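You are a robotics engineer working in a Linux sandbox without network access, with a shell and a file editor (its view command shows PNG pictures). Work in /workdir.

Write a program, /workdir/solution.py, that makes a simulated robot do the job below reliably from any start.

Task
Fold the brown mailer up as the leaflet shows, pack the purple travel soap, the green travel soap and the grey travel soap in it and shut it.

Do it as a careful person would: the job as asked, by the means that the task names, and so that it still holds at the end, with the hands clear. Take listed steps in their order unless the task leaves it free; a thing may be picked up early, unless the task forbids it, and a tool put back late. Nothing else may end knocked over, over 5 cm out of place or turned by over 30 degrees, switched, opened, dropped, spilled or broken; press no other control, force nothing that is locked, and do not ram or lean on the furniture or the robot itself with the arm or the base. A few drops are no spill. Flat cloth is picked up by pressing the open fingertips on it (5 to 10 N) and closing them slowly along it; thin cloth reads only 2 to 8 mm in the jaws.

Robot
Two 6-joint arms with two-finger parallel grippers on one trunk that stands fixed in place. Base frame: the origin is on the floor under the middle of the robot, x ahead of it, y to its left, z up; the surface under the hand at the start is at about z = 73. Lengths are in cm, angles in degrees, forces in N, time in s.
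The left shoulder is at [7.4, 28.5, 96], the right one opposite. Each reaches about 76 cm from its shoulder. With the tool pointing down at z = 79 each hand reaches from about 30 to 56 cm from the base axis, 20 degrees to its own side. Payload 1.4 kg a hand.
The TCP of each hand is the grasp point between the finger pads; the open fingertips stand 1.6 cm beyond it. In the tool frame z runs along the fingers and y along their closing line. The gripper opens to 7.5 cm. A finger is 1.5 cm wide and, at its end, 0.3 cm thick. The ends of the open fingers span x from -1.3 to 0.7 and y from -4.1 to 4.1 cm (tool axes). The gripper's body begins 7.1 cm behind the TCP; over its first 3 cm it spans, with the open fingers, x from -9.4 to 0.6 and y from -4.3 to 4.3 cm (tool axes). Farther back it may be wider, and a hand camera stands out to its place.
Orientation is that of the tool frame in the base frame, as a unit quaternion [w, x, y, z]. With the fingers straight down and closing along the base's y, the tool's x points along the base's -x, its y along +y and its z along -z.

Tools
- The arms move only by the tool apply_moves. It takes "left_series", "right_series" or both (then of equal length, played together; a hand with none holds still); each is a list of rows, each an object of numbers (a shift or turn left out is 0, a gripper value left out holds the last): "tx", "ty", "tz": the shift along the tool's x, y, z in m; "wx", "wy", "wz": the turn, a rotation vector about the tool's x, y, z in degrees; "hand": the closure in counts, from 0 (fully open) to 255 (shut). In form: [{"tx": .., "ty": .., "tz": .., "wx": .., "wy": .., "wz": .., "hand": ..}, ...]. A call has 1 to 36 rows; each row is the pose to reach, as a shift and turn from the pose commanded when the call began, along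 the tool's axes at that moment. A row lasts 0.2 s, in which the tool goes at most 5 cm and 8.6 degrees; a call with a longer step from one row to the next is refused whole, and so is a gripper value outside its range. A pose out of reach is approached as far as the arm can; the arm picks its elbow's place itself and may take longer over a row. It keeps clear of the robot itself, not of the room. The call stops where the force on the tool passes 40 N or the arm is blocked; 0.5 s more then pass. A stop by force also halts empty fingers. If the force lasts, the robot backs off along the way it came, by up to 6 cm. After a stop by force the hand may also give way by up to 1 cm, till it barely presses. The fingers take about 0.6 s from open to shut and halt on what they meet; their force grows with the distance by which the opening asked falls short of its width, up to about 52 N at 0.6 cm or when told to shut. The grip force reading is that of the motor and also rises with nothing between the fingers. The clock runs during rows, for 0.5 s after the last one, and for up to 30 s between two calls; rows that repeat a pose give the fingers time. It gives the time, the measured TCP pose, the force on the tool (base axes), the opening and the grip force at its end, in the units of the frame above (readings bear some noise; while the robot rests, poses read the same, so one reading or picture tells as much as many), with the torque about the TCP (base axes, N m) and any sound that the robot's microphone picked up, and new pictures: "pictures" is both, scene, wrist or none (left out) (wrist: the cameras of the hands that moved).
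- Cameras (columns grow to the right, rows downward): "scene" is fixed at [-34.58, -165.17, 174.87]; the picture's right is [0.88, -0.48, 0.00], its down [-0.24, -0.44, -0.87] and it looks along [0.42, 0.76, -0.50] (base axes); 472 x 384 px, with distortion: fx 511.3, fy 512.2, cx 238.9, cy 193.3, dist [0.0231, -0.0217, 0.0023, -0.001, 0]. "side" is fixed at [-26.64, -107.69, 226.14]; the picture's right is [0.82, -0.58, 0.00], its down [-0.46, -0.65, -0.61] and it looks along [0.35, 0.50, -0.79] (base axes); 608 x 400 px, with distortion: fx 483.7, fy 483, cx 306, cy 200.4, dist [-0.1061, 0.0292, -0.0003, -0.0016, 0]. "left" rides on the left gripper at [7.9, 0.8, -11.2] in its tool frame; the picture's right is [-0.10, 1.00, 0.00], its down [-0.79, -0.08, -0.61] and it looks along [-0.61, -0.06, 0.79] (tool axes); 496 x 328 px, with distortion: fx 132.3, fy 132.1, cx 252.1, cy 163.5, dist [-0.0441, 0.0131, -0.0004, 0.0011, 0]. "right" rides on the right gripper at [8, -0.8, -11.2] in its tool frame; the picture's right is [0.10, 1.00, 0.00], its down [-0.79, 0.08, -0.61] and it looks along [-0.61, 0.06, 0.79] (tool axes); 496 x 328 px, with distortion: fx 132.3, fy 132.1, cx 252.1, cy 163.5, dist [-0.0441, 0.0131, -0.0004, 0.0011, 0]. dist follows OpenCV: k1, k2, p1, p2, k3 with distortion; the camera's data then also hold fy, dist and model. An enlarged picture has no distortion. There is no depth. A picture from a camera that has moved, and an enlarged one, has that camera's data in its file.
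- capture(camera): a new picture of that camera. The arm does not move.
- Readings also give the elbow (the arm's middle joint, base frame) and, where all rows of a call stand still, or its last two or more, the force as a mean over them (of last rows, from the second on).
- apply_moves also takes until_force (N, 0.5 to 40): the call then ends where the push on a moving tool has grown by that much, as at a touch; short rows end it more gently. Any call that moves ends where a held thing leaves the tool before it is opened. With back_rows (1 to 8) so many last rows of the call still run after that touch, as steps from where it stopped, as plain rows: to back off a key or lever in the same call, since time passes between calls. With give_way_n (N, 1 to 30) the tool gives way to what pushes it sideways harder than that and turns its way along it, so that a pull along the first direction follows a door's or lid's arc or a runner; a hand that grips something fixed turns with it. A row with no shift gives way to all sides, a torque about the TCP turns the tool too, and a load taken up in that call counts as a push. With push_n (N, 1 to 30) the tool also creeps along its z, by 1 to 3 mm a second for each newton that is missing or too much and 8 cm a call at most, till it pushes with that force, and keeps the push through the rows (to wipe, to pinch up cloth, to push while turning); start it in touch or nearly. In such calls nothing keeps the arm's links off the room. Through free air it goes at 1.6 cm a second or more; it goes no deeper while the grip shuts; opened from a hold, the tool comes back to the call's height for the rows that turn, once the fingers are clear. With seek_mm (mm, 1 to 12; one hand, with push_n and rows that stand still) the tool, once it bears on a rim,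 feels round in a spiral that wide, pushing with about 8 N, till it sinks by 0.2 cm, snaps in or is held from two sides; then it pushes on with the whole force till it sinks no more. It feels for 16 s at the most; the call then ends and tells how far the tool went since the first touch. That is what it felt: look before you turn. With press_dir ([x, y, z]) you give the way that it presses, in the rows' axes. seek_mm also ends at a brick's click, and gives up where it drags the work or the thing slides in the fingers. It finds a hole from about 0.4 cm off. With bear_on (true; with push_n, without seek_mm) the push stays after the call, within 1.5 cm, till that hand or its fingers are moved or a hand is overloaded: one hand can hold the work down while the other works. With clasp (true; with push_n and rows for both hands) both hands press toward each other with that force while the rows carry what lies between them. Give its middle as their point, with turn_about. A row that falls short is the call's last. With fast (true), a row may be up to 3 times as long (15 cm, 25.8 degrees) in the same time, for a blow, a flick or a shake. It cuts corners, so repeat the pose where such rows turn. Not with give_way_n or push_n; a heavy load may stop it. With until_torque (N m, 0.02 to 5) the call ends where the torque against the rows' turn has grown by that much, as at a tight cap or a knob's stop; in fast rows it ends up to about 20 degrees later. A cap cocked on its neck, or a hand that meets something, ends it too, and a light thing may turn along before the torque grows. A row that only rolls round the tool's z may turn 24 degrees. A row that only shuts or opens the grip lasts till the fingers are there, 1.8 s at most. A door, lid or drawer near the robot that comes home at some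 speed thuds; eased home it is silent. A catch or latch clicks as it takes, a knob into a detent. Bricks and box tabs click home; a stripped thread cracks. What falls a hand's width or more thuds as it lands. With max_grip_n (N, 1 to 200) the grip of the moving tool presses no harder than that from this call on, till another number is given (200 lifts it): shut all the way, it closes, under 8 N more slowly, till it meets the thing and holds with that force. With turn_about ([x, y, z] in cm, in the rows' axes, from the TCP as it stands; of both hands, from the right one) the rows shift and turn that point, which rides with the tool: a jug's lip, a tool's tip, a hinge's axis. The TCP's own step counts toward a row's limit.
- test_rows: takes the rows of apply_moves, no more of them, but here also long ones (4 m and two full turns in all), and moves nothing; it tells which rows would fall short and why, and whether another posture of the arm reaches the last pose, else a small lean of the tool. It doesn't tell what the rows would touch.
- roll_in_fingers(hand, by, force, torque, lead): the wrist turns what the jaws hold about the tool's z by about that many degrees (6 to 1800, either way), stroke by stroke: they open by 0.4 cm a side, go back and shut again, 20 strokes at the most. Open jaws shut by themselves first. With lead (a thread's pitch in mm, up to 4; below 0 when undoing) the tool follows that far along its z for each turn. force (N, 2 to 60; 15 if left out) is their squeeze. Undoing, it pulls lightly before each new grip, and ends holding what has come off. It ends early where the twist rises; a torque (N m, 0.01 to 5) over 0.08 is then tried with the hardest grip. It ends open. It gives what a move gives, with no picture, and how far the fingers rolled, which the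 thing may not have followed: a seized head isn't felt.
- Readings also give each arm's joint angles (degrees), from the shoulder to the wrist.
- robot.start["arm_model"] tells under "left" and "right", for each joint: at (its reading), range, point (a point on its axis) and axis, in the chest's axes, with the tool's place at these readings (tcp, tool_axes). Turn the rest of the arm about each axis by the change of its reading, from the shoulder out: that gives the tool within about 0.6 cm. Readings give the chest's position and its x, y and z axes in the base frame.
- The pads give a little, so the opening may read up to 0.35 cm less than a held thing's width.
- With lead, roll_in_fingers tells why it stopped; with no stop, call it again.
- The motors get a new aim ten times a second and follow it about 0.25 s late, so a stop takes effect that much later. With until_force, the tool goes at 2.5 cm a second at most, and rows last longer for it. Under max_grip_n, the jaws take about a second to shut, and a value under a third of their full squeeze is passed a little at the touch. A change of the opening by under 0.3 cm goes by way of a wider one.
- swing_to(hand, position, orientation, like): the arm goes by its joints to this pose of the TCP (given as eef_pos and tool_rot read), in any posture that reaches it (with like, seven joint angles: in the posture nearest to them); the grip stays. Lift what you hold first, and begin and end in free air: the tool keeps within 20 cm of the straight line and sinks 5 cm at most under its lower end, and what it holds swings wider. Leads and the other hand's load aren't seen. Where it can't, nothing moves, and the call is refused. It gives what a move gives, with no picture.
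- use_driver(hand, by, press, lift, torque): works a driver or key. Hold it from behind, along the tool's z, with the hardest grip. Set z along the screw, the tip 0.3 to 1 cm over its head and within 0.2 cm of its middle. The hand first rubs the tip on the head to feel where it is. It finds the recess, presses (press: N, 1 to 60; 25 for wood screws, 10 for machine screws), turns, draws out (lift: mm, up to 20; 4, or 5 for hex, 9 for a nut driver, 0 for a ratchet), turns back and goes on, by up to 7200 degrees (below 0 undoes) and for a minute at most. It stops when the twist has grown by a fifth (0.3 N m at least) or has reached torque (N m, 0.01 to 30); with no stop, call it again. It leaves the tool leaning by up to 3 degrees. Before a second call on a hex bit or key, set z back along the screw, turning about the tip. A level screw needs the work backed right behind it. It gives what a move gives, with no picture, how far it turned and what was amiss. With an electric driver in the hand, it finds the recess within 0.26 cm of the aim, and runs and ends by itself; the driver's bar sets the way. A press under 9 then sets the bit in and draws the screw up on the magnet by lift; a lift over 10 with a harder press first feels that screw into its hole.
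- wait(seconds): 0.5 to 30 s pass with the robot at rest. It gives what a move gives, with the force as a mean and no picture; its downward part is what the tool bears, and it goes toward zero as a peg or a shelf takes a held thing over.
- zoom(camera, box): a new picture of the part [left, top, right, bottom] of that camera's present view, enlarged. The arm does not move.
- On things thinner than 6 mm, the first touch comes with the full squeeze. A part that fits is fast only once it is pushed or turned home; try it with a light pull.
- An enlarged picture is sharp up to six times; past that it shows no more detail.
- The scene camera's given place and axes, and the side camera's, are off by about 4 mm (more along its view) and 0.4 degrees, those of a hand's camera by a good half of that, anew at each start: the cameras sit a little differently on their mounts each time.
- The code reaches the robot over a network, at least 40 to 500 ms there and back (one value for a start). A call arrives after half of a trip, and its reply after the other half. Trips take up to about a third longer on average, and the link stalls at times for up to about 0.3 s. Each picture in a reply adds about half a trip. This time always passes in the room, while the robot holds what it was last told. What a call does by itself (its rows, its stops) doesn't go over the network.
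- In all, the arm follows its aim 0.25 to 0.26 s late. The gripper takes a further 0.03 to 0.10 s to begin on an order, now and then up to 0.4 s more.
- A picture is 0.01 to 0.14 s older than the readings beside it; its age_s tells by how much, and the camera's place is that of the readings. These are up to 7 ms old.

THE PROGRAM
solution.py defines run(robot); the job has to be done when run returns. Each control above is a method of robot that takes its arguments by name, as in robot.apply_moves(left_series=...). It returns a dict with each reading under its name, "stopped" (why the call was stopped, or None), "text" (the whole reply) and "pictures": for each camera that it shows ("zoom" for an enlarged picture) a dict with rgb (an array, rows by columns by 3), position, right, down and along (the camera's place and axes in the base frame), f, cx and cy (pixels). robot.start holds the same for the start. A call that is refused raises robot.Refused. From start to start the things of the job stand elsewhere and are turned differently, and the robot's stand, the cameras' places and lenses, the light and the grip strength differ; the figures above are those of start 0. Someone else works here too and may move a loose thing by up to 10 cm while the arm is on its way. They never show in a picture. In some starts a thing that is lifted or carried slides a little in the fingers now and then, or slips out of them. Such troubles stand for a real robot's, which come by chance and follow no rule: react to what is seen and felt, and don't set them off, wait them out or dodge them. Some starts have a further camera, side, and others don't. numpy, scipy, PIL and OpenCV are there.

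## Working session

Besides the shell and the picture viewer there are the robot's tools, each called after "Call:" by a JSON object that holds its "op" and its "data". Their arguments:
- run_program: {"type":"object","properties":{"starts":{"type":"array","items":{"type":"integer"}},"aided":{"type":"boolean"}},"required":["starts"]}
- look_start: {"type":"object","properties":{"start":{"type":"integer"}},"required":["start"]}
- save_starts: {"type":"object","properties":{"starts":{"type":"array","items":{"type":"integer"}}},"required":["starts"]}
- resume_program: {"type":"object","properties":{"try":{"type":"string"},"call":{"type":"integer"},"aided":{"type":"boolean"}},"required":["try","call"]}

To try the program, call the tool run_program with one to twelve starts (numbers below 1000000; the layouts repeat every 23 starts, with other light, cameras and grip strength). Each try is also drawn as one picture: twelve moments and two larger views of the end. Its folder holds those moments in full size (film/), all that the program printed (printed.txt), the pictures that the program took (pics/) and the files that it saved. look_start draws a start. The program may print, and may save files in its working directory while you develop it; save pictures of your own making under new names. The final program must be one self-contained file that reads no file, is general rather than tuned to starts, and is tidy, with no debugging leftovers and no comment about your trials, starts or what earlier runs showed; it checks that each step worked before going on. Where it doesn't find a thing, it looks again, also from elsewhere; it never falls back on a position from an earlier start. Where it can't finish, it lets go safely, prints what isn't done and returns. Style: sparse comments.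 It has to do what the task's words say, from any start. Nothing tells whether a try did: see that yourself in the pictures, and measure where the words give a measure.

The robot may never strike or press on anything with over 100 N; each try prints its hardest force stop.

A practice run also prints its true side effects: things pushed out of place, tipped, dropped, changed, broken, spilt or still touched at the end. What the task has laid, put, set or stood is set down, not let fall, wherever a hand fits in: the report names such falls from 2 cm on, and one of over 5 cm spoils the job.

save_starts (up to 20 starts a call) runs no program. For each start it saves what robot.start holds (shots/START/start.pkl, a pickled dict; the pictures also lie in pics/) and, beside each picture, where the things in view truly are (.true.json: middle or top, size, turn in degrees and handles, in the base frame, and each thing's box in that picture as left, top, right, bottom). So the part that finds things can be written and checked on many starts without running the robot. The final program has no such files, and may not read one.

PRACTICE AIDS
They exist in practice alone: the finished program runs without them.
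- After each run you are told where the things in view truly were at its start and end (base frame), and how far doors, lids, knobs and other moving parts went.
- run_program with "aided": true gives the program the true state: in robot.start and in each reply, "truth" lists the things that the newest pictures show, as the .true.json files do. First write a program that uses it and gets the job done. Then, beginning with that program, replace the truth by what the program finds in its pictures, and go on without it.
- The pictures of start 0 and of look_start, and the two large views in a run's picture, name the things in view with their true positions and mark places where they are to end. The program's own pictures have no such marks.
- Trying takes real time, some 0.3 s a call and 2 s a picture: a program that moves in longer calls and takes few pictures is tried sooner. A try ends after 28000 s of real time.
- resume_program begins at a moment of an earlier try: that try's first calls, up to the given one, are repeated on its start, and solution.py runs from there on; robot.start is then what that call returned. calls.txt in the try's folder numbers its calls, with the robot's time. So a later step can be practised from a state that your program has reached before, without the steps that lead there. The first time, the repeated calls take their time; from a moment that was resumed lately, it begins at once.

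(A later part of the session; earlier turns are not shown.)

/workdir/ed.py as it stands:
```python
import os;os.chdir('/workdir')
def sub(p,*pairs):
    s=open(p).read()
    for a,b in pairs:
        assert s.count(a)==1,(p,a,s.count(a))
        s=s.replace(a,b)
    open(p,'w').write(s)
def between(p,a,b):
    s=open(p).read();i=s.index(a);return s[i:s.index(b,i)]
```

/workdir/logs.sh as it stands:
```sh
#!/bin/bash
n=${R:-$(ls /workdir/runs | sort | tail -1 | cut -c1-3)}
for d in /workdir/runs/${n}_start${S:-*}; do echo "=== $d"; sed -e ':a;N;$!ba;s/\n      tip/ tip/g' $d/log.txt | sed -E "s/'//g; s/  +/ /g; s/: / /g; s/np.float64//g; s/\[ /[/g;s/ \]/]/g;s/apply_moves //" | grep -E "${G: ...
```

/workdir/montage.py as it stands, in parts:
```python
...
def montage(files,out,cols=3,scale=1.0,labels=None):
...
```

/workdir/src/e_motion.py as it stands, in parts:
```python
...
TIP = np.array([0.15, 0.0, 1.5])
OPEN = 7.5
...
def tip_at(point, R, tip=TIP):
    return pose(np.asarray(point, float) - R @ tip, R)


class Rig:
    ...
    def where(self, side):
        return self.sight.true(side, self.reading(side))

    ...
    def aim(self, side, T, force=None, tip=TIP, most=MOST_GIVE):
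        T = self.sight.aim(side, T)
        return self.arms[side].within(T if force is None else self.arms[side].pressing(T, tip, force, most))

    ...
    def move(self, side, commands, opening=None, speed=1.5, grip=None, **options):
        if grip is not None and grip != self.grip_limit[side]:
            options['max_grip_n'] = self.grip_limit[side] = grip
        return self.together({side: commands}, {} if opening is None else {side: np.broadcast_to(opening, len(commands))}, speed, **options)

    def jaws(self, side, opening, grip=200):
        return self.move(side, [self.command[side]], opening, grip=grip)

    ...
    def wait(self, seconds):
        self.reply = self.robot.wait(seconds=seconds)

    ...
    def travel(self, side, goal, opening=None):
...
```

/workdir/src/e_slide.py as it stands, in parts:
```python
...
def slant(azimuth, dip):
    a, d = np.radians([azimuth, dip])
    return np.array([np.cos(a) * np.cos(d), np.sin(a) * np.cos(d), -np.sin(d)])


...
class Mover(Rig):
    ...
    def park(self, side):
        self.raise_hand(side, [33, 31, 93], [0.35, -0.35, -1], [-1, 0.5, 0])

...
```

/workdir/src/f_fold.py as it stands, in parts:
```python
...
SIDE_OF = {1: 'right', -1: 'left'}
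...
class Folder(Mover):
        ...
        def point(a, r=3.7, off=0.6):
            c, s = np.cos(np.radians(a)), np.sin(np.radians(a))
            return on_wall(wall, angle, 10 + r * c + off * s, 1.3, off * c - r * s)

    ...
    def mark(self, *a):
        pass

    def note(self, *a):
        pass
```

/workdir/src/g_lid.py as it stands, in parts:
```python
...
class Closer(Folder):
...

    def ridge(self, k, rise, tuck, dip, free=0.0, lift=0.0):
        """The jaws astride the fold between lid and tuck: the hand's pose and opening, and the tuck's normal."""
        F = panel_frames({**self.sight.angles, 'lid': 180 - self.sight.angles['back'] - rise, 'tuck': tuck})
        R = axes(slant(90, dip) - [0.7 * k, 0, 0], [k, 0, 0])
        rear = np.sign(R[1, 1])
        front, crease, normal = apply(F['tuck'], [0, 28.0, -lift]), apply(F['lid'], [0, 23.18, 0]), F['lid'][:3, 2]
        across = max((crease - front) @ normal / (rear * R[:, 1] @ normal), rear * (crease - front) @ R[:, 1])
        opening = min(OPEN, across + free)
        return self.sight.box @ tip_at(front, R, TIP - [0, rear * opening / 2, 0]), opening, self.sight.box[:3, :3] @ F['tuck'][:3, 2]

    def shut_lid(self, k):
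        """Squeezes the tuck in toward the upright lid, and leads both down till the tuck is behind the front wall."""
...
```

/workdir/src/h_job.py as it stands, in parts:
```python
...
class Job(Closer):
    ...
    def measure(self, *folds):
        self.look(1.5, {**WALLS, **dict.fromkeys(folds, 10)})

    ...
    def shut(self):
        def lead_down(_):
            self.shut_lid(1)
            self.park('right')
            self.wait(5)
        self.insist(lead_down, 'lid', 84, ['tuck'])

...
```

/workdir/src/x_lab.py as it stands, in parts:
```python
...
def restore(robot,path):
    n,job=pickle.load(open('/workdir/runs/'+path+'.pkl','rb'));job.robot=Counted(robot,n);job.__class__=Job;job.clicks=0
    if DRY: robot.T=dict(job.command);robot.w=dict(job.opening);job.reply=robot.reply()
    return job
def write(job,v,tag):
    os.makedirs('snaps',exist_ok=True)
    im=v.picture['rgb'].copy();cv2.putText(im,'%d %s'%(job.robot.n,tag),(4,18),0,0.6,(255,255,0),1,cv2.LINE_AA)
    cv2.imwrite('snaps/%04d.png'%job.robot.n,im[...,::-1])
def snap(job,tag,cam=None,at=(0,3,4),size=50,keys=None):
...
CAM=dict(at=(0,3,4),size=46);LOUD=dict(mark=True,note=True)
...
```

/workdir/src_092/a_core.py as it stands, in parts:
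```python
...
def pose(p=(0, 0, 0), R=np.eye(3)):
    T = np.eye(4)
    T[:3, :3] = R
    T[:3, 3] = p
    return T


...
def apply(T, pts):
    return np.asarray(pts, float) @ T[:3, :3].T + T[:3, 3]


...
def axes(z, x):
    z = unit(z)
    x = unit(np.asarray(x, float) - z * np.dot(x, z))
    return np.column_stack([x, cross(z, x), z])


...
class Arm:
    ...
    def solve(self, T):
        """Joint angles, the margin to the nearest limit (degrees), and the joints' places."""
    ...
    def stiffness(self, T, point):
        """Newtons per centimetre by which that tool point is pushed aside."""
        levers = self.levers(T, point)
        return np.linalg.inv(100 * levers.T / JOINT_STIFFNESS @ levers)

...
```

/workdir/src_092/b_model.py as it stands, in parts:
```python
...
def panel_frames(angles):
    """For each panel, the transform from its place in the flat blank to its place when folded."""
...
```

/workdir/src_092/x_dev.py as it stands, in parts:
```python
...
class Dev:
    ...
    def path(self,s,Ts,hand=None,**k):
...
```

View /workdir/v.png

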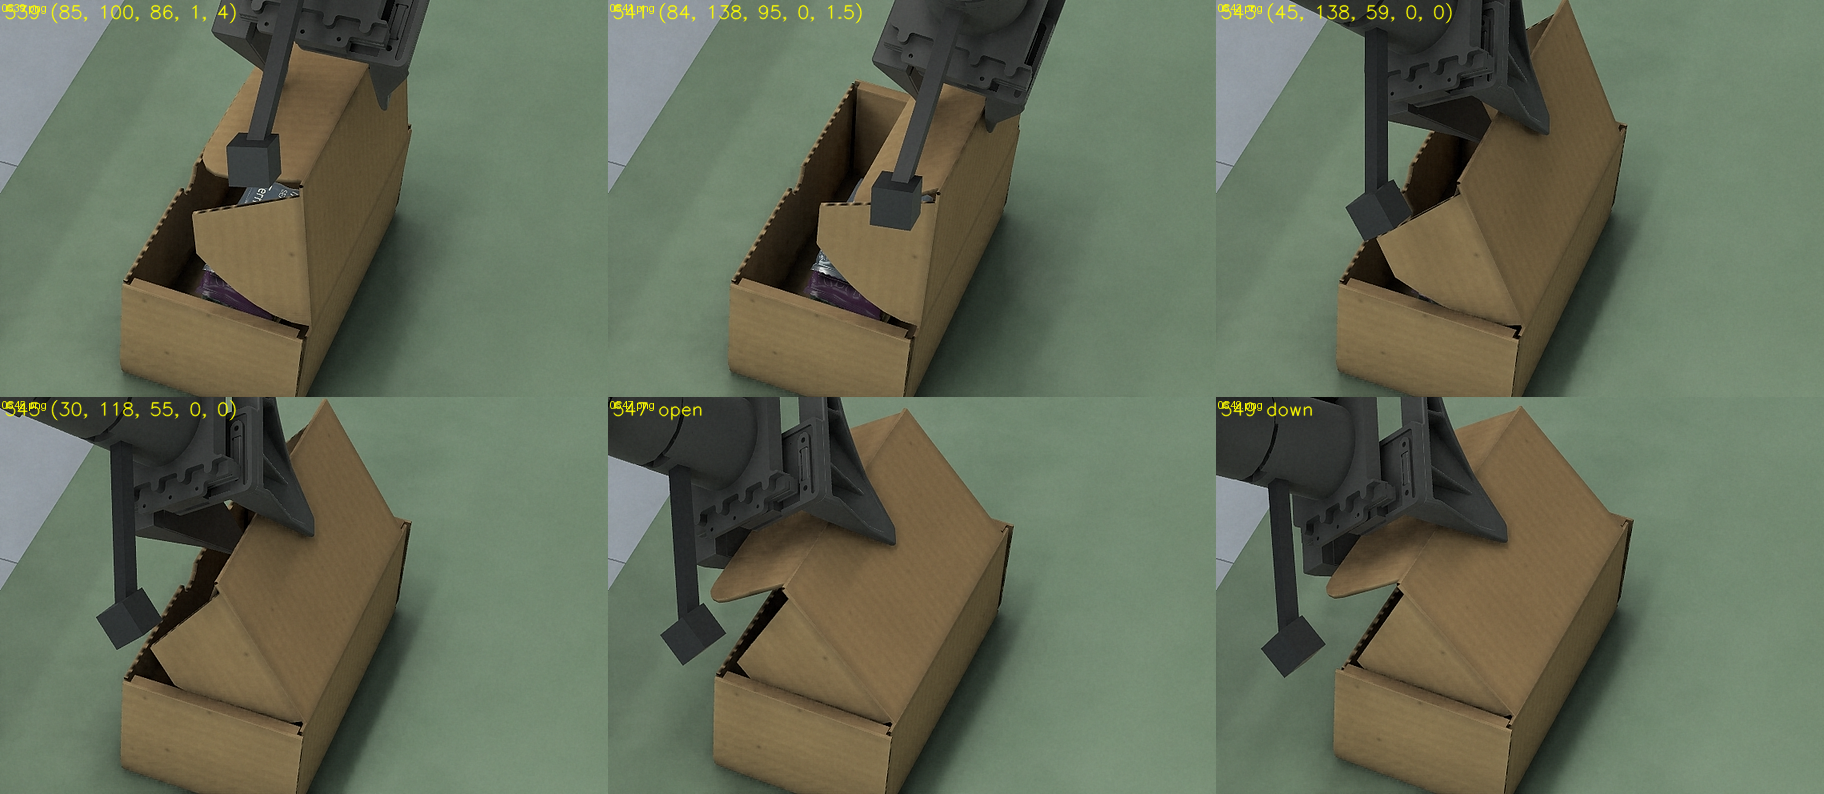

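```bash
cd /workdir; cat > /tmp/e.py <<'E'
import sys;sys.path.insert(0,'/workdir')
from ed import *
s=open('src/g_lid.py').read()
s=s[:s.index('    def ridge')]+'''    def astride(self, k, point, dip, finger, opening):
        """The jaws astride the fold between lid and tuck, with the front (-1) or rear (1) fingertip at the point."""
        R = axes(slant(90, dip) - [0.7 * k, 0, 0], [k, 0, 0])
        tip = TIP + [0, finger * np.sign(R[1, 1]) * opening / 2, 0]
        return self.sight.box @ tip_at(point, R, tip), tip

    def lid_frames(self, rise, tuck=0):
        return panel_frames({**self.sight.angles, 'lid': 180 - self.sight.angles['back'] - rise, 'tuck': tuck})

    def squeeze_tuck(self, k):
        """The front finger presses the tuck in toward the upright lid, till both lie between the jaws."""
        side = SIDE_OF[k]

        def stage(rise, tuck, dip, opening, load, lift=0):
            F = self.lid_frames(rise, tuck)['tuck']
            T, tip = self.astride(k, apply(F, [0, 27.9, -lift]), dip, -1, opening)
            return T, self.sight.box[:3, :3] @ F[:3, 2] * load, tip

        rise, tuck = 180 - self.sight.angles['back'] - self.sight.angles['lid'], self.sight.angles['tuck']
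        stages = [(rise, tuck, 65, OPEN, 0), (92, max(tuck, 60), 72, OPEN, 2), (87, max(tuck, 80), 80, OPEN, 3), (85, 100, 86, 5.9, 4),
                  (85, 120, 92, 4.3, 3), (84, 138, 96, 2.9, 1.5)]
        self.travel(side, stage(*stages[0], 2)[0], OPEN)
        self.move(side, [self.aim(side, *stage(*s)) for s in stages], [s[3] for s in stages], 1.0, 200)
        self.mark('squeezed', side)

    def lower_lid(self, k):
        """Leads the squeezed fold down till the tuck is behind the front wall, lets it go there and presses the lid home."""
        side, extra = SIDE_OF[k], 0.0

        def run(*stages, press=0):
            nonlocal extra
            commands = []
            for rise, dip, opening in stages:
                F = self.lid_frames(rise)['lid']
                T, tip = self.astride(k, apply(F, [0, 19.9, 0]), dip, 1, opening)
                normal = self.sight.box[:3, :3] @ F[:3, 2]
                commands.append(self.aim(side, T, normal * (np.interp(rise, [30, 90], [3, 0.5]) + extra + press), tip))
            self.move(side, commands, [s[2] for s in stages], 1.0)
            lag = (apply(T, tip) - apply(self.where(side), tip)) @ normal
            extra = np.clip(extra + np.clip(0.7 * lag / (normal @ np.linalg.solve(self.arms[side].stiffness(T, tip), normal)), -1.5, 1.5), -2, 6)
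            self.note('lag', round(lag, 2), 'extra', round(extra, 1))
            self.mark(str(stages[-1]), side)
            return lag

        for rise in (70, 57, 45, 36, 30, 30, 30, 30):
            if run((rise, rise + 16, 2.9)) < 0.35 and rise == 30:
                break
        self.sight.angles['back'] = 91
        run((28, 58, 3.3), (26, 68, 4.5), (24, 70, 6), (22, 70, OPEN))
        run((15, 66, OPEN), (8, 63, OPEN), (0, 60, OPEN), press=2)
        run((0, 60, OPEN), press=6)
        self.wait(3)
        T = self.where(side)
        self.move(side, [self.aim(side, pose(h * UP) @ T) for h in (0, 2, 7)])
        self.sight.angles.update(lid=90, tuck=90)
'''
open('src/g_lid.py','w').write(s)
sub('src/h_job.py',("            self.shut_lid(1)\n","            self.squeeze_tuck(1)\n            self.lower_lid(1)\n"))
E
python3 /tmp/e.py; cat > solution.py <<'E'
import sys
sys.path.insert(0,'/workdir/src')
from x_lab import *
def run(robot):
    LOUD.update(keep=True,stop=True)
    CAM.update(at=(0,1,9),size=40)
    j=restore(robot,'094_start21/shut')
    j.squeeze_tuck(1);j.lower_lid(1);j.park('right');j.wait(20);snap(j,'end',**CAM);j.measure('lid','tuck')
E
cat > brief.sh <<'E'
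#!/bin/bash
# compact log: only lid/tuck/wing truth
d=$(ls -d /workdir/runs/*/ | sort | tail -1); sed -e ':a;N;$!ba;s/\n      tip/ tip/g' $d/log.txt | sed -E "s/'//g; s/  +/ /g; s/: / /g; s/(top|inner|outer|ear_[fb])[RL] -?[0-9]+,? ?//g; s/\[ /[/g" | cut -c1-${C:-200} | tail -${N:-40}; tail -5 $d/printed.txt
rm -f /workdir/v.png; python3 /workdir/montage.py ${1:-4} ${2:-0.8} $(ls $d/snaps/*.png | tail -${M:-12} | head -${H:-99})
E
chmod +x brief.sh
```

```text
(no output)
```

Call:
{"op": "resume_program", "data": {"try": "094_start21", "call": 535, "aided": true}}

```text
start 21: the program ran to its end; ended at 1084 s after 28 calls; force stops 0; side effects: none; picture: runs/095_start21/film.png
truly, at the start (base frame, cm): brown mailer middle [51.0, -18.3, 73.1], turned 60.0 degrees; travel soap middle [30.8, 16.0, 73.9], turned 2.0 degrees; brown mailer inside top [50.7, -18.1, 73.3], turned 60.0 degrees; travel soap middle [43.7, 22.2, 73.9], turned 20.0 degrees; travel soap middle [32.6, -41.5, 73.9], turned 131.0 degrees; brown mailer right lid wing middle [41.4, 0.8, 73.1], turned to 0.0 degrees (shut 90.0, open 0.0); brown mailer tuck flap middle [28.0, -5.3, 73.1], turned to -0.0 degrees (shut 90.0, open 0.0); brown mailer left lid wing middle [29.6, -19.9, 73.1], turned to 0.0 degrees (shut 90.0, open 0.0); brown mailer left back ear middle [37.2, -24.7, 73.1], turned to 0.0 degrees (shut 90.0, open 0.0); brown mailer lid middle [35.4, -9.5, 73.1], turned to -0.0 degrees (shut 90.0, open 0.0); brown mailer right back ear middle [49.4, -3.2, 73.1], turned to 0.0 degrees (shut 90.0, open 0.0); brown mailer left outer wall middle [44.1, -30.5, 73.1], turned to -0.0 degrees (shut 90.0, open 0.0); brown mailer left wall top middle [42.2, -34.0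, 73.1], turned to 0.0 degrees (shut 90.0, open 0.0); brown mailer back wall middle [43.2, -13.9, 73.1], turned to -0.0 degrees (shut 90.0, open 0.0); brown mailer left inner wall middle [40.2, -37.4, 73.1], turned to 0.0 degrees (shut 90.0, open 0.0); brown mailer left front ear middle [52.7, -33.5, 73.1], turned to -0.0 degrees (shut 90.0, open 0.0)
truly, at the end (base frame, cm): brown mailer middle [41.3, -0.7, 73.1], turned -92.0 degrees; travel soap middle [41.2, -1.1, 76.0], turned -93.0 degrees; travel soap middle [41.0, -1.0, 74.2], turned -92.0 degrees; travel soap middle [41.5, -0.7, 77.8], turned -91.0 degrees; brown mailer right wall top middle [41.0, -10.7, 80.5], turned to 90.0 degrees (shut 90.0, open 0.0); brown mailer left wall top middle [41.6, 9.3, 80.4], turned to 90.7 degrees (shut 90.0, open 0.0); brown mailer right front ear middle [38.0, -10.6, 76.7], turned to 89.5 degrees (shut 90.0, open 0.0); brown mailer right outer wall middle [41.0, -11.0, 76.8], turned to 89.6 degrees (shut 90.0, open 0.0); brown mailer right lid wing middle [41.0, -9.9, 78.2], turned to 89.1 degrees (shut 90.0, open 0.0); brown mailer left front ear middle [38.5, 9.4, 76.7], turned to 89.6 degrees (shut 90.0, open 0.0); brown mailer right inner wall middle [41.0, -10.3, 76.9], turned to 89.4 degrees (shut 90.0, open 0.0); brown mailer left outer wall middle [41.6, 9.7, 76.8], turned to 89.6 degrees (shut 90.0, open 0.0); brown mailer left lid wing middle [41.6, 8.6, 78.2], turned to 89.1 degrees (shut 90.0, open 0.0); brown mailer left inner wall middle [41.6, 8.9, 76.9], turned to 88.7 degrees (shut 90.0, open 0.0); brown mailer lid middle [41.5, -0.7, 80.9], turned to 84.6 degrees (shut 90.0, open 0.0); brown mailer tuck flap middle [36.2, -0.5, 78.1], turned to 94.4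 degrees (shut 90.0, open 0.0)
truly, parts that move: brown mailer right lid wing turns from 90 (shut) to 0 (open) degrees: 0 at the start, -0.1 to 167.5 on the way, 89.1 at the end; brown mailer tuck flap turns from 90 (shut) to 0 (open) degrees: -0 at the start, -1 to 138.7 on the way, 94.4 at the end; brown mailer left lid wing turns from 90 (shut) to 0 (open) degrees: 0 at the start, 0 to 171.2 on the way, 89.1 at the end; brown mailer left back ear turns from 90 (shut) to 0 (open) degrees: 0 at the start, 0 to 89.5 on the way, 89.5 at the end; brown mailer lid turns from 90 (shut) to 0 (open) degrees: -0 at the start, -10 to 92.4 on the way, 84.6 at the end; brown mailer right back ear turns from 90 (shut) to 0 (open) degrees: 0 at the start, 0 to 89.5 on the way, 89.5 at the end; brown mailer left outer wall turns from 90 (shut) to 0 (open) degrees: -0 at the start, -0 to 89.6 on the way, 89.6 at the end; brown mailer left wall top turns from 90 (shut) to 0 (open) degrees: 0 at the start, 0 to 91.5 on the way, 90.7 at the end
```

```bash
cd /workdir; ./brief.sh 4 0.7
```

```text
# 539 squeezed ([42.1, -0.5], -92.0, 0) {tuck 127, lid 2, wingR 86, wingL 88, back 88, front 89, } tip [-0.39 3.91 15.88] F [-1.3 0.8 -4.5] w 2.69
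 lag 0.62 extra 0.5
# 541 (70, 86, 2.9) ([42.1, -0.5], -92.0, 0) {tuck 133, lid 10, wingR 86, wingL 88, back 91, front 89, } tip [-0.43 2.08 14.97] F [-0.2 -1. -2.5] w 2.81
 lag 0.8 extra 1.0
# 543 (57, 73, 2.9) ([42.1, -0.5], -92.0, 0) {tuck 137, lid 21, wingR 86, wingL 88, back 91, front 89, } tip [-0.46 0.59 14.16] F [-1.3 -0.5 -4.4] w 3.24
 lag 0.12 extra 1.1
# 545 (45, 61, 2.9) ([42.0, -0.5], -92.0, 0) {tuck 139, lid 39, wingR 88, wingL 88, front 89, back 91, } tip [-0.42 -1.01 12.35] F [-0.9 0. -4.8] w 3.22
 lag -0.51 extra 0.8
# 547 (36, 52, 2.9) ([41.9, -0.5], -92.0, 0) {tuck 138, lid 53, front 89, wingR 89, wingL 89, back 91, } tip [-0.33 -2.13 10.82] F [-0.7 0.8 -5.2] w 3.22
 lag -0.6 extra 0.4
# 549 (30, 46, 2.9) ([41.9, -0.5], -92.0, 0) {tuck 139, lid 61, front 89, wingR 89, wingL 89, back 91, } tip [-0.29 -2.54 9.94] F [-1.4 2.2 -5.8] w 2.78
 lag 0.25 extra 0.6
# 551 (22, 70, 7.5) ([41.6, -0.6], -92.0, 0) {tuck 107, lid 62, front 88, wingR 89, wingL 89, back 91, } tip [-0.12 -4.68 9.16] F [0.2 -1.6 -3.3] w 7.5
 lag -0.19 extra 0.4
# 553 (0, 60, 7.5) ([41.3, -0.7], -92.0, 0) {front 88, tuck 87, lid 92, wingR 89, back 90, wingL 89, } tip [0.54 -5.77 5.6 ] F [-4.7 4.5 -12.4] w 7.5
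 lag -0.33 extra 0.0
# 555 (0, 60, 7.5) ([41.3, -0.7], -92.0, 0) {front 88, tuck 87, lid 92, wingR 89, back 90, wingL 89, } tip [0.61 -5.82 5.46] F [-3.8 3.2 -15.4] w 7.5
# 560 end ([41.3, -0.7], -92.0, 0) {wingR 89, wingL 89, lid 85, tuck 94, front 88, back 90}
 look 560 [41. -0.5] -91 true ([41.3, -0.7], -92.0) 0.88 front 88/88 back 90/? lid 85/85 tuck 123/94
```

View /workdir/v.png

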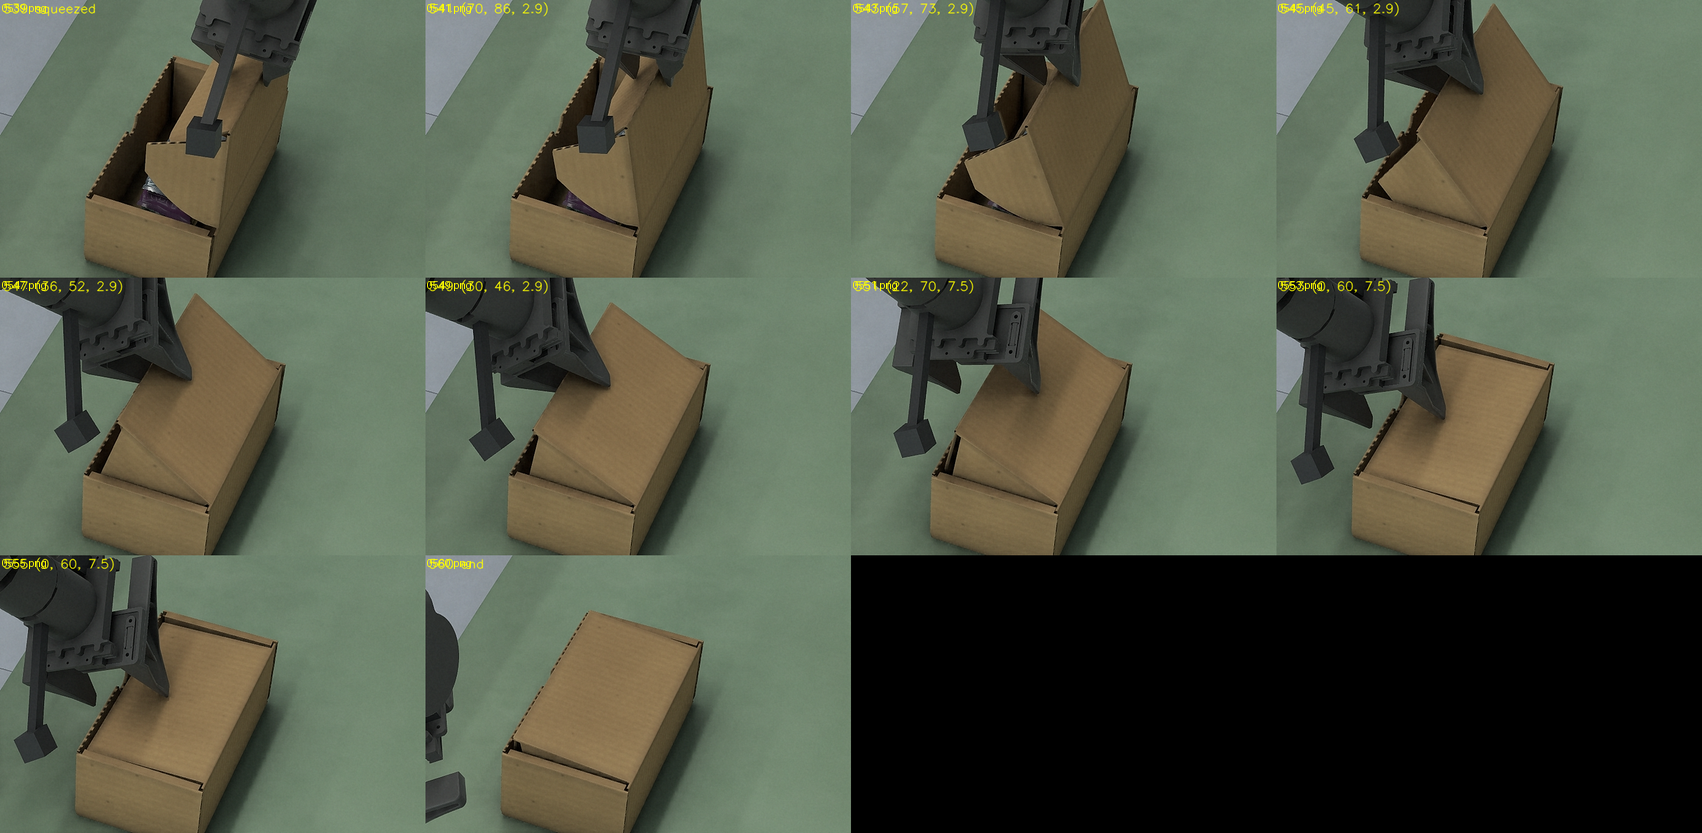

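```bash
cd /workdir; cat > /tmp/e.py <<'E'
import sys;sys.path.insert(0,'/workdir')
from ed import *
sub('src/g_lid.py',("(85, 120, 92, 4.3, 3), (84, 138, 96, 2.9, 1.5)]","(84, 120, 94, 4.6, 4.5)]"),
("""        for rise in (70, 57, 45, 36, 30, 30, 30, 30):
            if run((rise, rise + 16, 2.9)) < 0.35 and rise == 30:
""","""        for rise in (65, 50, 40, 31, 31, 31, 31):
            if run((rise, rise + 16, 4.6)) < 0.35 and rise == 31:
"""),("run((28, 58, 3.3), (26, 68, 4.5), (24, 70, 6), (22, 70, OPEN))","run((28, 60, 4.4), (26, 70, 4.8), (24, 70, 6), (22, 70, OPEN))"),
("press=2)","press=1)"),("press=6)","press=4)"))
E
python3 /tmp/e.py
```

```text
(no output)
```

Call:
{"op": "resume_program", "data": {"try": "094_start21", "call": 535, "aided": true}}

```text
start 21: the program ran to its end; ended at 1079 s after 26 calls; force stops 0; side effects: none; picture: runs/096_start21/film.png
truly, at the start (base frame, cm): brown mailer middle [51.0, -18.3, 73.1], turned 60.0 degrees; travel soap middle [30.8, 16.0, 73.9], turned 2.0 degrees; brown mailer inside top [50.7, -18.1, 73.3], turned 60.0 degrees; travel soap middle [43.7, 22.2, 73.9], turned 20.0 degrees; travel soap middle [32.6, -41.5, 73.9], turned 131.0 degrees; brown mailer right lid wing middle [41.4, 0.8, 73.1], turned to 0.0 degrees (shut 90.0, open 0.0); brown mailer tuck flap middle [28.0, -5.3, 73.1], turned to -0.0 degrees (shut 90.0, open 0.0); brown mailer left lid wing middle [29.6, -19.9, 73.1], turned to 0.0 degrees (shut 90.0, open 0.0); brown mailer left back ear middle [37.2, -24.7, 73.1], turned to 0.0 degrees (shut 90.0, open 0.0); brown mailer lid middle [35.4, -9.5, 73.1], turned to -0.0 degrees (shut 90.0, open 0.0); brown mailer right back ear middle [49.4, -3.2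, 73.1], turned to 0.0 degrees (shut 90.0, open 0.0); brown mailer left outer wall middle [44.1, -30.5, 73.1], turned to -0.0 degrees (shut 90.0, open 0.0); brown mailer left wall top middle [42.2, -34.0, 73.1], turned to 0.0 degrees (shut 90.0, open 0.0); brown mailer back wall middle [43.2, -13.9, 73.1], turned to -0.0 degrees (shut 90.0, open 0.0); brown mailer left inner wall middle [40.2, -37.4, 73.1], turned to 0.0 degrees (shut 90.0, open 0.0); brown mailer left front ear middle [52.7, -33.5, 73.1], turned to -0.0 degrees (shut 90.0, open 0.0)
truly, at the end (base frame, cm): brown mailer middle [41.9, -0.5, 73.1], turned -92.0 degrees; travel soap middle [41.7, -1.0, 76.0], turned -94.0 degrees; travel soap middle [41.8, -0.6, 77.8], turned -92.0 degrees; brown mailer right wall top middle [41.5, -10.5, 80.5], turned to 90.1 degrees (shut 90.0, open 0.0); brown mailer left wall top middle [42.3, 9.5, 80.4], turned to 90.9 degrees (shut 90.0, open 0.0); brown mailer right front ear middle [38.5, -10.4, 76.7], turned to 89.5 degrees (shut 90.0, open 0.0); brown mailer right outer wall middle [41.5, -10.9, 76.8], turned to 89.6 degrees (shut 90.0, open 0.0); brown mailer left outer wall middle [42.3, 9.8, 76.8], turned to 89.6 degrees (shut 90.0, open 0.0); brown mailer right lid wing middle [41.8, -9.8, 77.5], turned to 89.2 degrees (shut 90.0, open 0.0); brown mailer right inner wall middle [41.5, -10.1, 76.9], turned to 89.3 degrees (shut 90.0, open 0.0); brown mailer left inner wall middle [42.3, 9.1, 76.8], turned to 88.5 degrees (shut 90.0, open 0.0); brown mailer left lid wing middle [42.5, 8.7, 77.5], turned to 89.2 degrees (shut 90.0, open 0.0); brown mailer lid middle [41.9, -0.5, 80.2], turned to 91.5 degrees (shut 90.0, open 0.0); brown mailer front wall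 middle [36.4, -0.3, 76.8], turned to 88.6 degrees (shut 90.0, open 0.0); brown mailer tuck flap middle [36.8, -0.3, 76.7], turned to 88.1 degrees (shut 90.0, open 0.0); brown mailer back wall middle [47.2, -0.7, 76.8], turned to 91.0 degrees (shut 90.0, open 0.0)
truly, parts that move: brown mailer right lid wing turns from 90 (shut) to 0 (open) degrees: 0 at the start, 0 to 89.2 on the way, 89.2 at the end; brown mailer tuck flap turns from 90 (shut) to 0 (open) degrees: -0 at the start, -0 to 124.8 on the way, 88.1 at the end; brown mailer left lid wing turns from 90 (shut) to 0 (open) degrees: 0 at the start, 0 to 89.2 on the way, 89.2 at the end; brown mailer left back ear turns from 90 (shut) to 0 (open) degrees: 0 at the start, 0 to 89.5 on the way, 89.5 at the end; brown mailer lid turns from 90 (shut) to 0 (open) degrees: -0 at the start, -6.2 to 91.6 on the way, 91.5 at the end; brown mailer right back ear turns from 90 (shut) to 0 (open) degrees: 0 at the start, 0 to 89.5 on the way, 89.5 at the end; brown mailer left outer wall turns from 90 (shut) to 0 (open) degrees: -0 at the start, -0 to 89.6 on the way, 89.6 at the end; brown mailer left wall top turns from 90 (shut) to 0 (open) degrees: 0 at the start, 0 to 91.2 on the way, 90.9 at the end
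```

```bash
cd /workdir; ./brief.sh 5 0.6
```

```text
# 539 squeezed ([42.1, -0.5], -92.0, 0) {tuck 124, wingR 86, wingL 88, back 88, front 89, } tip [0.12 3.63 15.14] F [-0.1 1.4 -2.5] w 4.65
 lag 0.56 extra 0.4
# 541 (65, 81, 4.6) ([42.1, -0.5], -92.0, 0) {tuck 124, lid 14, wingR 86, wingL 88, back 91, front 89, } tip [-0. 0.77 14.01] F [-1. -1.1 -2. ] w 4.62
 lag 0.62 extra 0.8
# 543 (50, 66, 4.6) ([42.1, -0.5], -92.0, 0) {tuck 124, lid 30, wingR 87, wingL 88, front 89, back 91, } tip [-0.04 -0.8 12.68] F [-2.1 -0.2 -4.5] w 4.62
 lag -0.32 extra 0.6
# 545 (40, 56, 4.6) ([42.1, -0.5], -92.0, 0) {tuck 120, lid 48, front 89, wingR 88, wingL 88, back 91, } tip [-0.04 -2.28 10.86] F [-1.6 0.6 -4.8] w 4.65
 lag -0.74 extra 0.1
# 547 (31, 47, 4.6) ([42.1, -0.5], -92.0, 0) {tuck 116, lid 62, front 89, wingR 89, wingL 89, back 91, } tip [0.03 -3.08 9.34] F [-2.6 3. -6.1] w 4.65
 lag 0.12 extra 0.2
# 549 (22, 70, 7.5) ([42.0, -0.5], -92.0, 0) {tuck 106, lid 64, front 89, wingR 89, wingL 89, back 91, } tip [0.23 -4.62 9. ] F [-0.2 -1.8 -2.9] w 7.5
 lag -0.17 extra 0.0
# 551 (0, 60, 7.5) ([41.9, -0.5], -92.0, 0) {front 89, tuck 88, lid 92, wingR 89, back 91, wingL 89} tip [0.48 -5.55 5.58] F [-2.7 2.5 -8.5] w 7.5
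 lag -0.28 extra -0.2
# 553 (0, 60, 7.5) ([41.9, -0.5], -92.0, 0) {front 89, tuck 88, lid 92, wingR 89, back 91, wingL 89} tip [0.58 -5.53 5.46] F [-2.8 1.8 -11. ] w 7.5
# 558 end ([41.9, -0.5], -92.0, 0) {wingR 89, wingL 89, }
 look 558 [41.6 -0.4] -92 true ([41.9, -0.5], -92.0) 0.89 front 88/? back 91/? lid 86/? tuck 87/?
```

```bash
cd /workdir; python3 - <<'E'
from ed import *
sub('src/g_lid.py',("rise + 16, 4.6)","rise + 16, 4.5)"),("(84, 120, 94, 4.6, 4.5)","(84, 120, 94, 4.5, 4.5)"),("        self.wait(3)\n        T = self.where","        self.wait(8)\n        T = self.where"))
sub('src/h_job.py',("'lid', 84, ['tuck']","'lid', 76, ['tuck']"))
E
R=093 S=6 G='look|TROUB|!|soap' C=150 N=60 P=0 ./logs.sh; for s in 0 12 21; do R=093 S=$s G='look|next start_front' C=110 N=100 P=0 ./logs.sh | sed '/next start_front/q' | cut -d' ' -f2-11| tail -12; done
```

```text
=== /workdir/runs/093_start6
 soap 34 green off 8.9 [57.5 32.6] 83 true ([58.6, 32.5, 73.9], 84.0)
 soap 36 green off 0.2 [57.5 32.8] 83 true ([58.6, 32.5, 73.9], 84.0)
 soap 41 green off 0.3 [56. 36.2] 83 true ([57.0, 36.0, 73.9], 84.0)
 look 43 [30.6 -6.9] -60 true ([31.8, -6.9], -60.0) 0.90 front 0/0 back -1/?
 look 51 [33.8 6.1] -109 true ([35.1, 6.1], -109.0) 0.95 front 1/0 back -1/?
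 ! 55 left hand out of reach, approached as far as the arm can row 4 (row 4 the arm would meet the other arm; short by 2.4 cm and 3.0 degrees)
TROUBLE lay_out 55 the left arm was stopped on its way [lay_out, drag_into_place, drag_blank, travel]
 look 64 [33.9 6.2] -109 true ([35.1, 6.1], -109.0) 0.95 front 1/0 back -1/?
 look 69 [33.8 6.2] -109 true ([35.1, 6.1], -109.0) 0.91 front 1/0 back -1/0
 look 76 [39.2 7.9] -160 true ([40.3, 7.9], -159.0) 0.94 front 1/0 back -1/0
 look 81 [39.2 7.9] -160 true ([40.3, 7.9], -159.0) 0.96 front 1/0 back -1/0
 look 91 [39.2 7.9] -160 true ([40.3, 7.9], -160.0) 0.95 front 1/0 back -1/0
 look 96 [39.2 7.9] -160 true ([40.3, 7.9], -160.0) 0.95 front 1/0 back -1/0
 look 106 [39.1 7.8] -161 true ([40.2, 7.8], -161.0) 0.94 front 1/0 back -1/0
 look 111 [39.1 7.8] -161 true ([40.2, 7.8], -161.0) 0.95 front 0/0 back -1/0
 look 121 [39. 7.8] -162 true ([40.1, 7.8], -161.0) 0.94 front 0/0 back -1/0
 look 126 [39. 7.8] -162 true ([40.1, 7.8], -161.0) 0.95 front 0/0 back -1/0
 look 136 [39. 7.8] -162 true ([40.1, 7.8], -162.0) 0.94 front 0/0 back -1/0
 look 141 [39. 7.8] -162 true ([40.1, 7.8], -162.0) 0.95 front 0/0 back -1/0
 look 151 [39. 7.8] -162 true ([40.1, 7.8], -162.0) 0.94 front 0/0 back -1/0
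 look 156 [39. 7.7] -162 true ([40.1, 7.8], -162.0) 0.95 front 0/0 back -1/0
 look 166 [38.9 7.8] -163 true ([40.0, 7.8], -163.0) 0.94 front 0/0 back -1/0
 look 171 [38.9 7.7] -163 true ([40.0, 7.8], -163.0) 0.94 front 0/0 back -1/0
 look 181 [38.9 7.7] -163 true ([40.0, 7.7], -163.0) 0.94 front 0/0 back -1/0
 ! 192 right hand out of reach, approached as far as the arm can row 23 (row 23 the arm would meet the robots body; short by 0.4 cm and 0.0 degrees)
TROUBLE start_front 192 the right arm was stopped on its way [start_front, insist, <lambda>, lift_front, pry, travel]
 ! 197 right hand out of reach, approached as far as the arm can row 1 (row 1 the arm would meet the robots body; short by 0.5 cm and 0.0 degrees)
 look 201 [39. 7.8] -163 true ([40.0, 7.7], -163.0) 0.96 front 1/0 back 0/?
 look 207 [39. 7.8] -163 true ([40.0, 7.7], -163.0) 0.91 front 0/0 back 0/0
 ! 214 right hand out of reach, approached as far as the arm can row 3 (row 3 the arm would meet the robots body; short by 0.7 cm and 1.0 degrees)
 ! 218 right hand out of reach, approached as far as the arm can row 1 (row 1 the arm would meet the robots body; short by 0.5 cm and 1.0 degrees)
 ! 220 right hand out of reach, approached as far as the arm can row 3 (row 3 the arm would meet the other arm; short by 1.8 cm and 2.0 degrees)
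 look 220 [39. 7.8] -163 true ([40.0, 7.7], -163.0) 0.93 front 0/0 back 0/0
 look 227 [39.1 7.7] -163 true ([40.0, 7.7], -163.0) 0.92 front 0/0 back 0/0
 ! 234 right hand out of reach, approached as far as the arm can row 3 (row 3 the arm would meet the robots body; short by 0.5 cm and 1.0 degrees)
 ! 235 right hand out of reach, approached as far as the arm can row 1 (row 1 the arm would meet the robots body; short by 0.3 cm and 0.0 degrees)
 ! 238 right hand out of reach, approached as far as the arm can row 1 (row 1 the arm would meet the robots body; short by 0.4 cm and 1.0 degrees)
 look 240 [39.2 7.2] -163 true ([40.3, 7.2], -163.0) 0.93 front 0/0 back 0/0
 ! 245 left hand out of reach, approached as far as the arm can row 1 (row 1 the arm would meet the other arm; short by 0.6 cm and 1.0 degrees)
TROUBLE start_front 245 the left arm was stopped on its way [start_front, insist, <lambda>, lift_front, travel]
 ! 250 left hand out of reach, approached as far as the arm can row 9 (row 9 the arm would meet the other arm; short by 0.4 cm and 3.0 degrees)
 look 254 [39.2 7.2] -163 true ([40.3, 7.2], -163.0) 0.95 front 1/0 back 0/0
 look 259 [39.2 7.3] -163 true ([40.3, 7.2], -163.0) 0.92 front 0/0 back 0/0
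 ! 266 right hand out of reach, approached as far as the arm can row 4 (row 4 the arm would meet the robots body; short by 0.5 cm and 1.0 degrees)
 ! 267 right hand out of reach, approached as far as the arm can row 1 (row 1 the arm would meet the robots body; short by 0.4 cm and 0.0 degrees)
 look 272 [39.5 6.8] -164 true ([40.6, 6.8], -163.0) 0.93 front 0/0 back 0/0
 look 279 [39.7 6.8] -164 true ([40.6, 6.8], -163.0) 0.91 front 0/0 back 0/0
 ! 286 right hand out of reach, approached as far as the arm can row 7 (row 7 the arm would meet the robots body; short by 0.5 cm and 1.0 degrees)
 ! 287 right hand out of reach, approached as far as the arm can row 1 (row 1 the arm would meet the robots body; short by 0.4 cm and 0.0 degrees)
 ! 290 right hand out of reach, approached as far as the arm can row 1 (row 1 the arm would meet the robots body; short by 0.6 cm and 2.0 degrees)
 look 292 [39.7 6.1] -163 true ([40.8, 6.1], -163.0) 0.92 front 0/0 back 0/0
 look 299 [39.7 6.] -163 true ([40.8, 6.1], -163.0) 0.91 front 0/0 back 0/0
 ! 306 right hand out of reach, approached as far as the arm can row 7 (row 7 the arm would meet the robots body; short by 0.6 cm and 1.0 degrees)
 ! 310 right hand out of reach, approached as far as the arm can row 1 (row 1 the arm would meet the robots body; short by 0.7 cm and 2.0 degrees)
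 ! 312 right hand out of reach, approached as far as the arm can row 4 (row 4 the arm would meet the other arm; short by 1.3 cm and 2.0 degrees)
 look 312 [39.9 5.4] -163 true ([41.0, 5.4], -162.0) 0.93 front 0/0 back 0/0
TROUBLE start_front 315 the fold "front" springs back too far [start_front, insist]
 ! 319 right hand out of reach, approached as far as the arm can row 1 (row 1 the arm is stretched; short by 0.9 cm and 1.0 degrees)
 ! 320 right hand out of reach, approached as far as the arm can row 4 (row 4 the arm is stretched; short by 1.0 cm and 3.0 degrees)
TROUBLE start_front 323 no clear way for the right hand [recover, park_both, park, raise_hand, travel, route]
/workdir/runs/093_start0
look 29 [38.1 -14.2] -121 true ([37.0, -14.1], -120.0) 0.93
look 36 [36.9 3.3] -157 true ([35.6, 3.4], -156.0) 0.93
look 41 [36.8 3.3] -156 true ([35.6, 3.4], -156.0) 0.92
look 48 [37.8 6.9] -167 true ([36.6, 7.0], -166.0) 0.91
next start_front 56 t 106.3
/workdir/runs/093_start12
look 27 [31. -3.3] -85 true ([31.4, -3.3], -85.0) 0.92
look 35 [35.4 6.9] -133 true ([35.7, 6.7], -133.0) 0.92
look 40 [35.4 6.8] -133 true ([35.7, 6.7], -133.0) 0.91
look 50 [38.8 8.2] -165 true ([39.2, 8.0], -165.0) 0.92
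next start_front 58 t 113.0
look 66 [45.4 9.4] 169 true ([45.9, 9.4], 168.0) 0.92
look 75 [45.4 9.4] 169 true ([45.9, 9.4], 168.0) 0.91
look 83 [45.2 9.1] 178 true ([45.8, 9.1], 178.0) 0.89
look 88 [45.3 9.1] 178 true ([45.8, 9.1], 178.0) 0.89
look 97 [44.7 8.8] -178 true ([45.3, 8.8], -178.0) 0.89
look 102 [44.7 8.8] -178 true ([45.3, 8.8], -178.0) 0.87
look 111 [44.1 8.6] -175 true ([44.7, 8.7], -175.0) 0.89
look 116 [44.1 8.7] -175 true ([44.7, 8.7], -175.0) 0.88
look 123 [43.7 8.5] -173 true ([44.3, 8.5], -173.0) 0.89
look 128 [43.7 8.5] -173 true ([44.3, 8.5], -173.0) 0.88
look 135 [43.4 8.5] -172 true ([44.0, 8.5], -172.0) 0.89
next start_front 143 t 255.4
```

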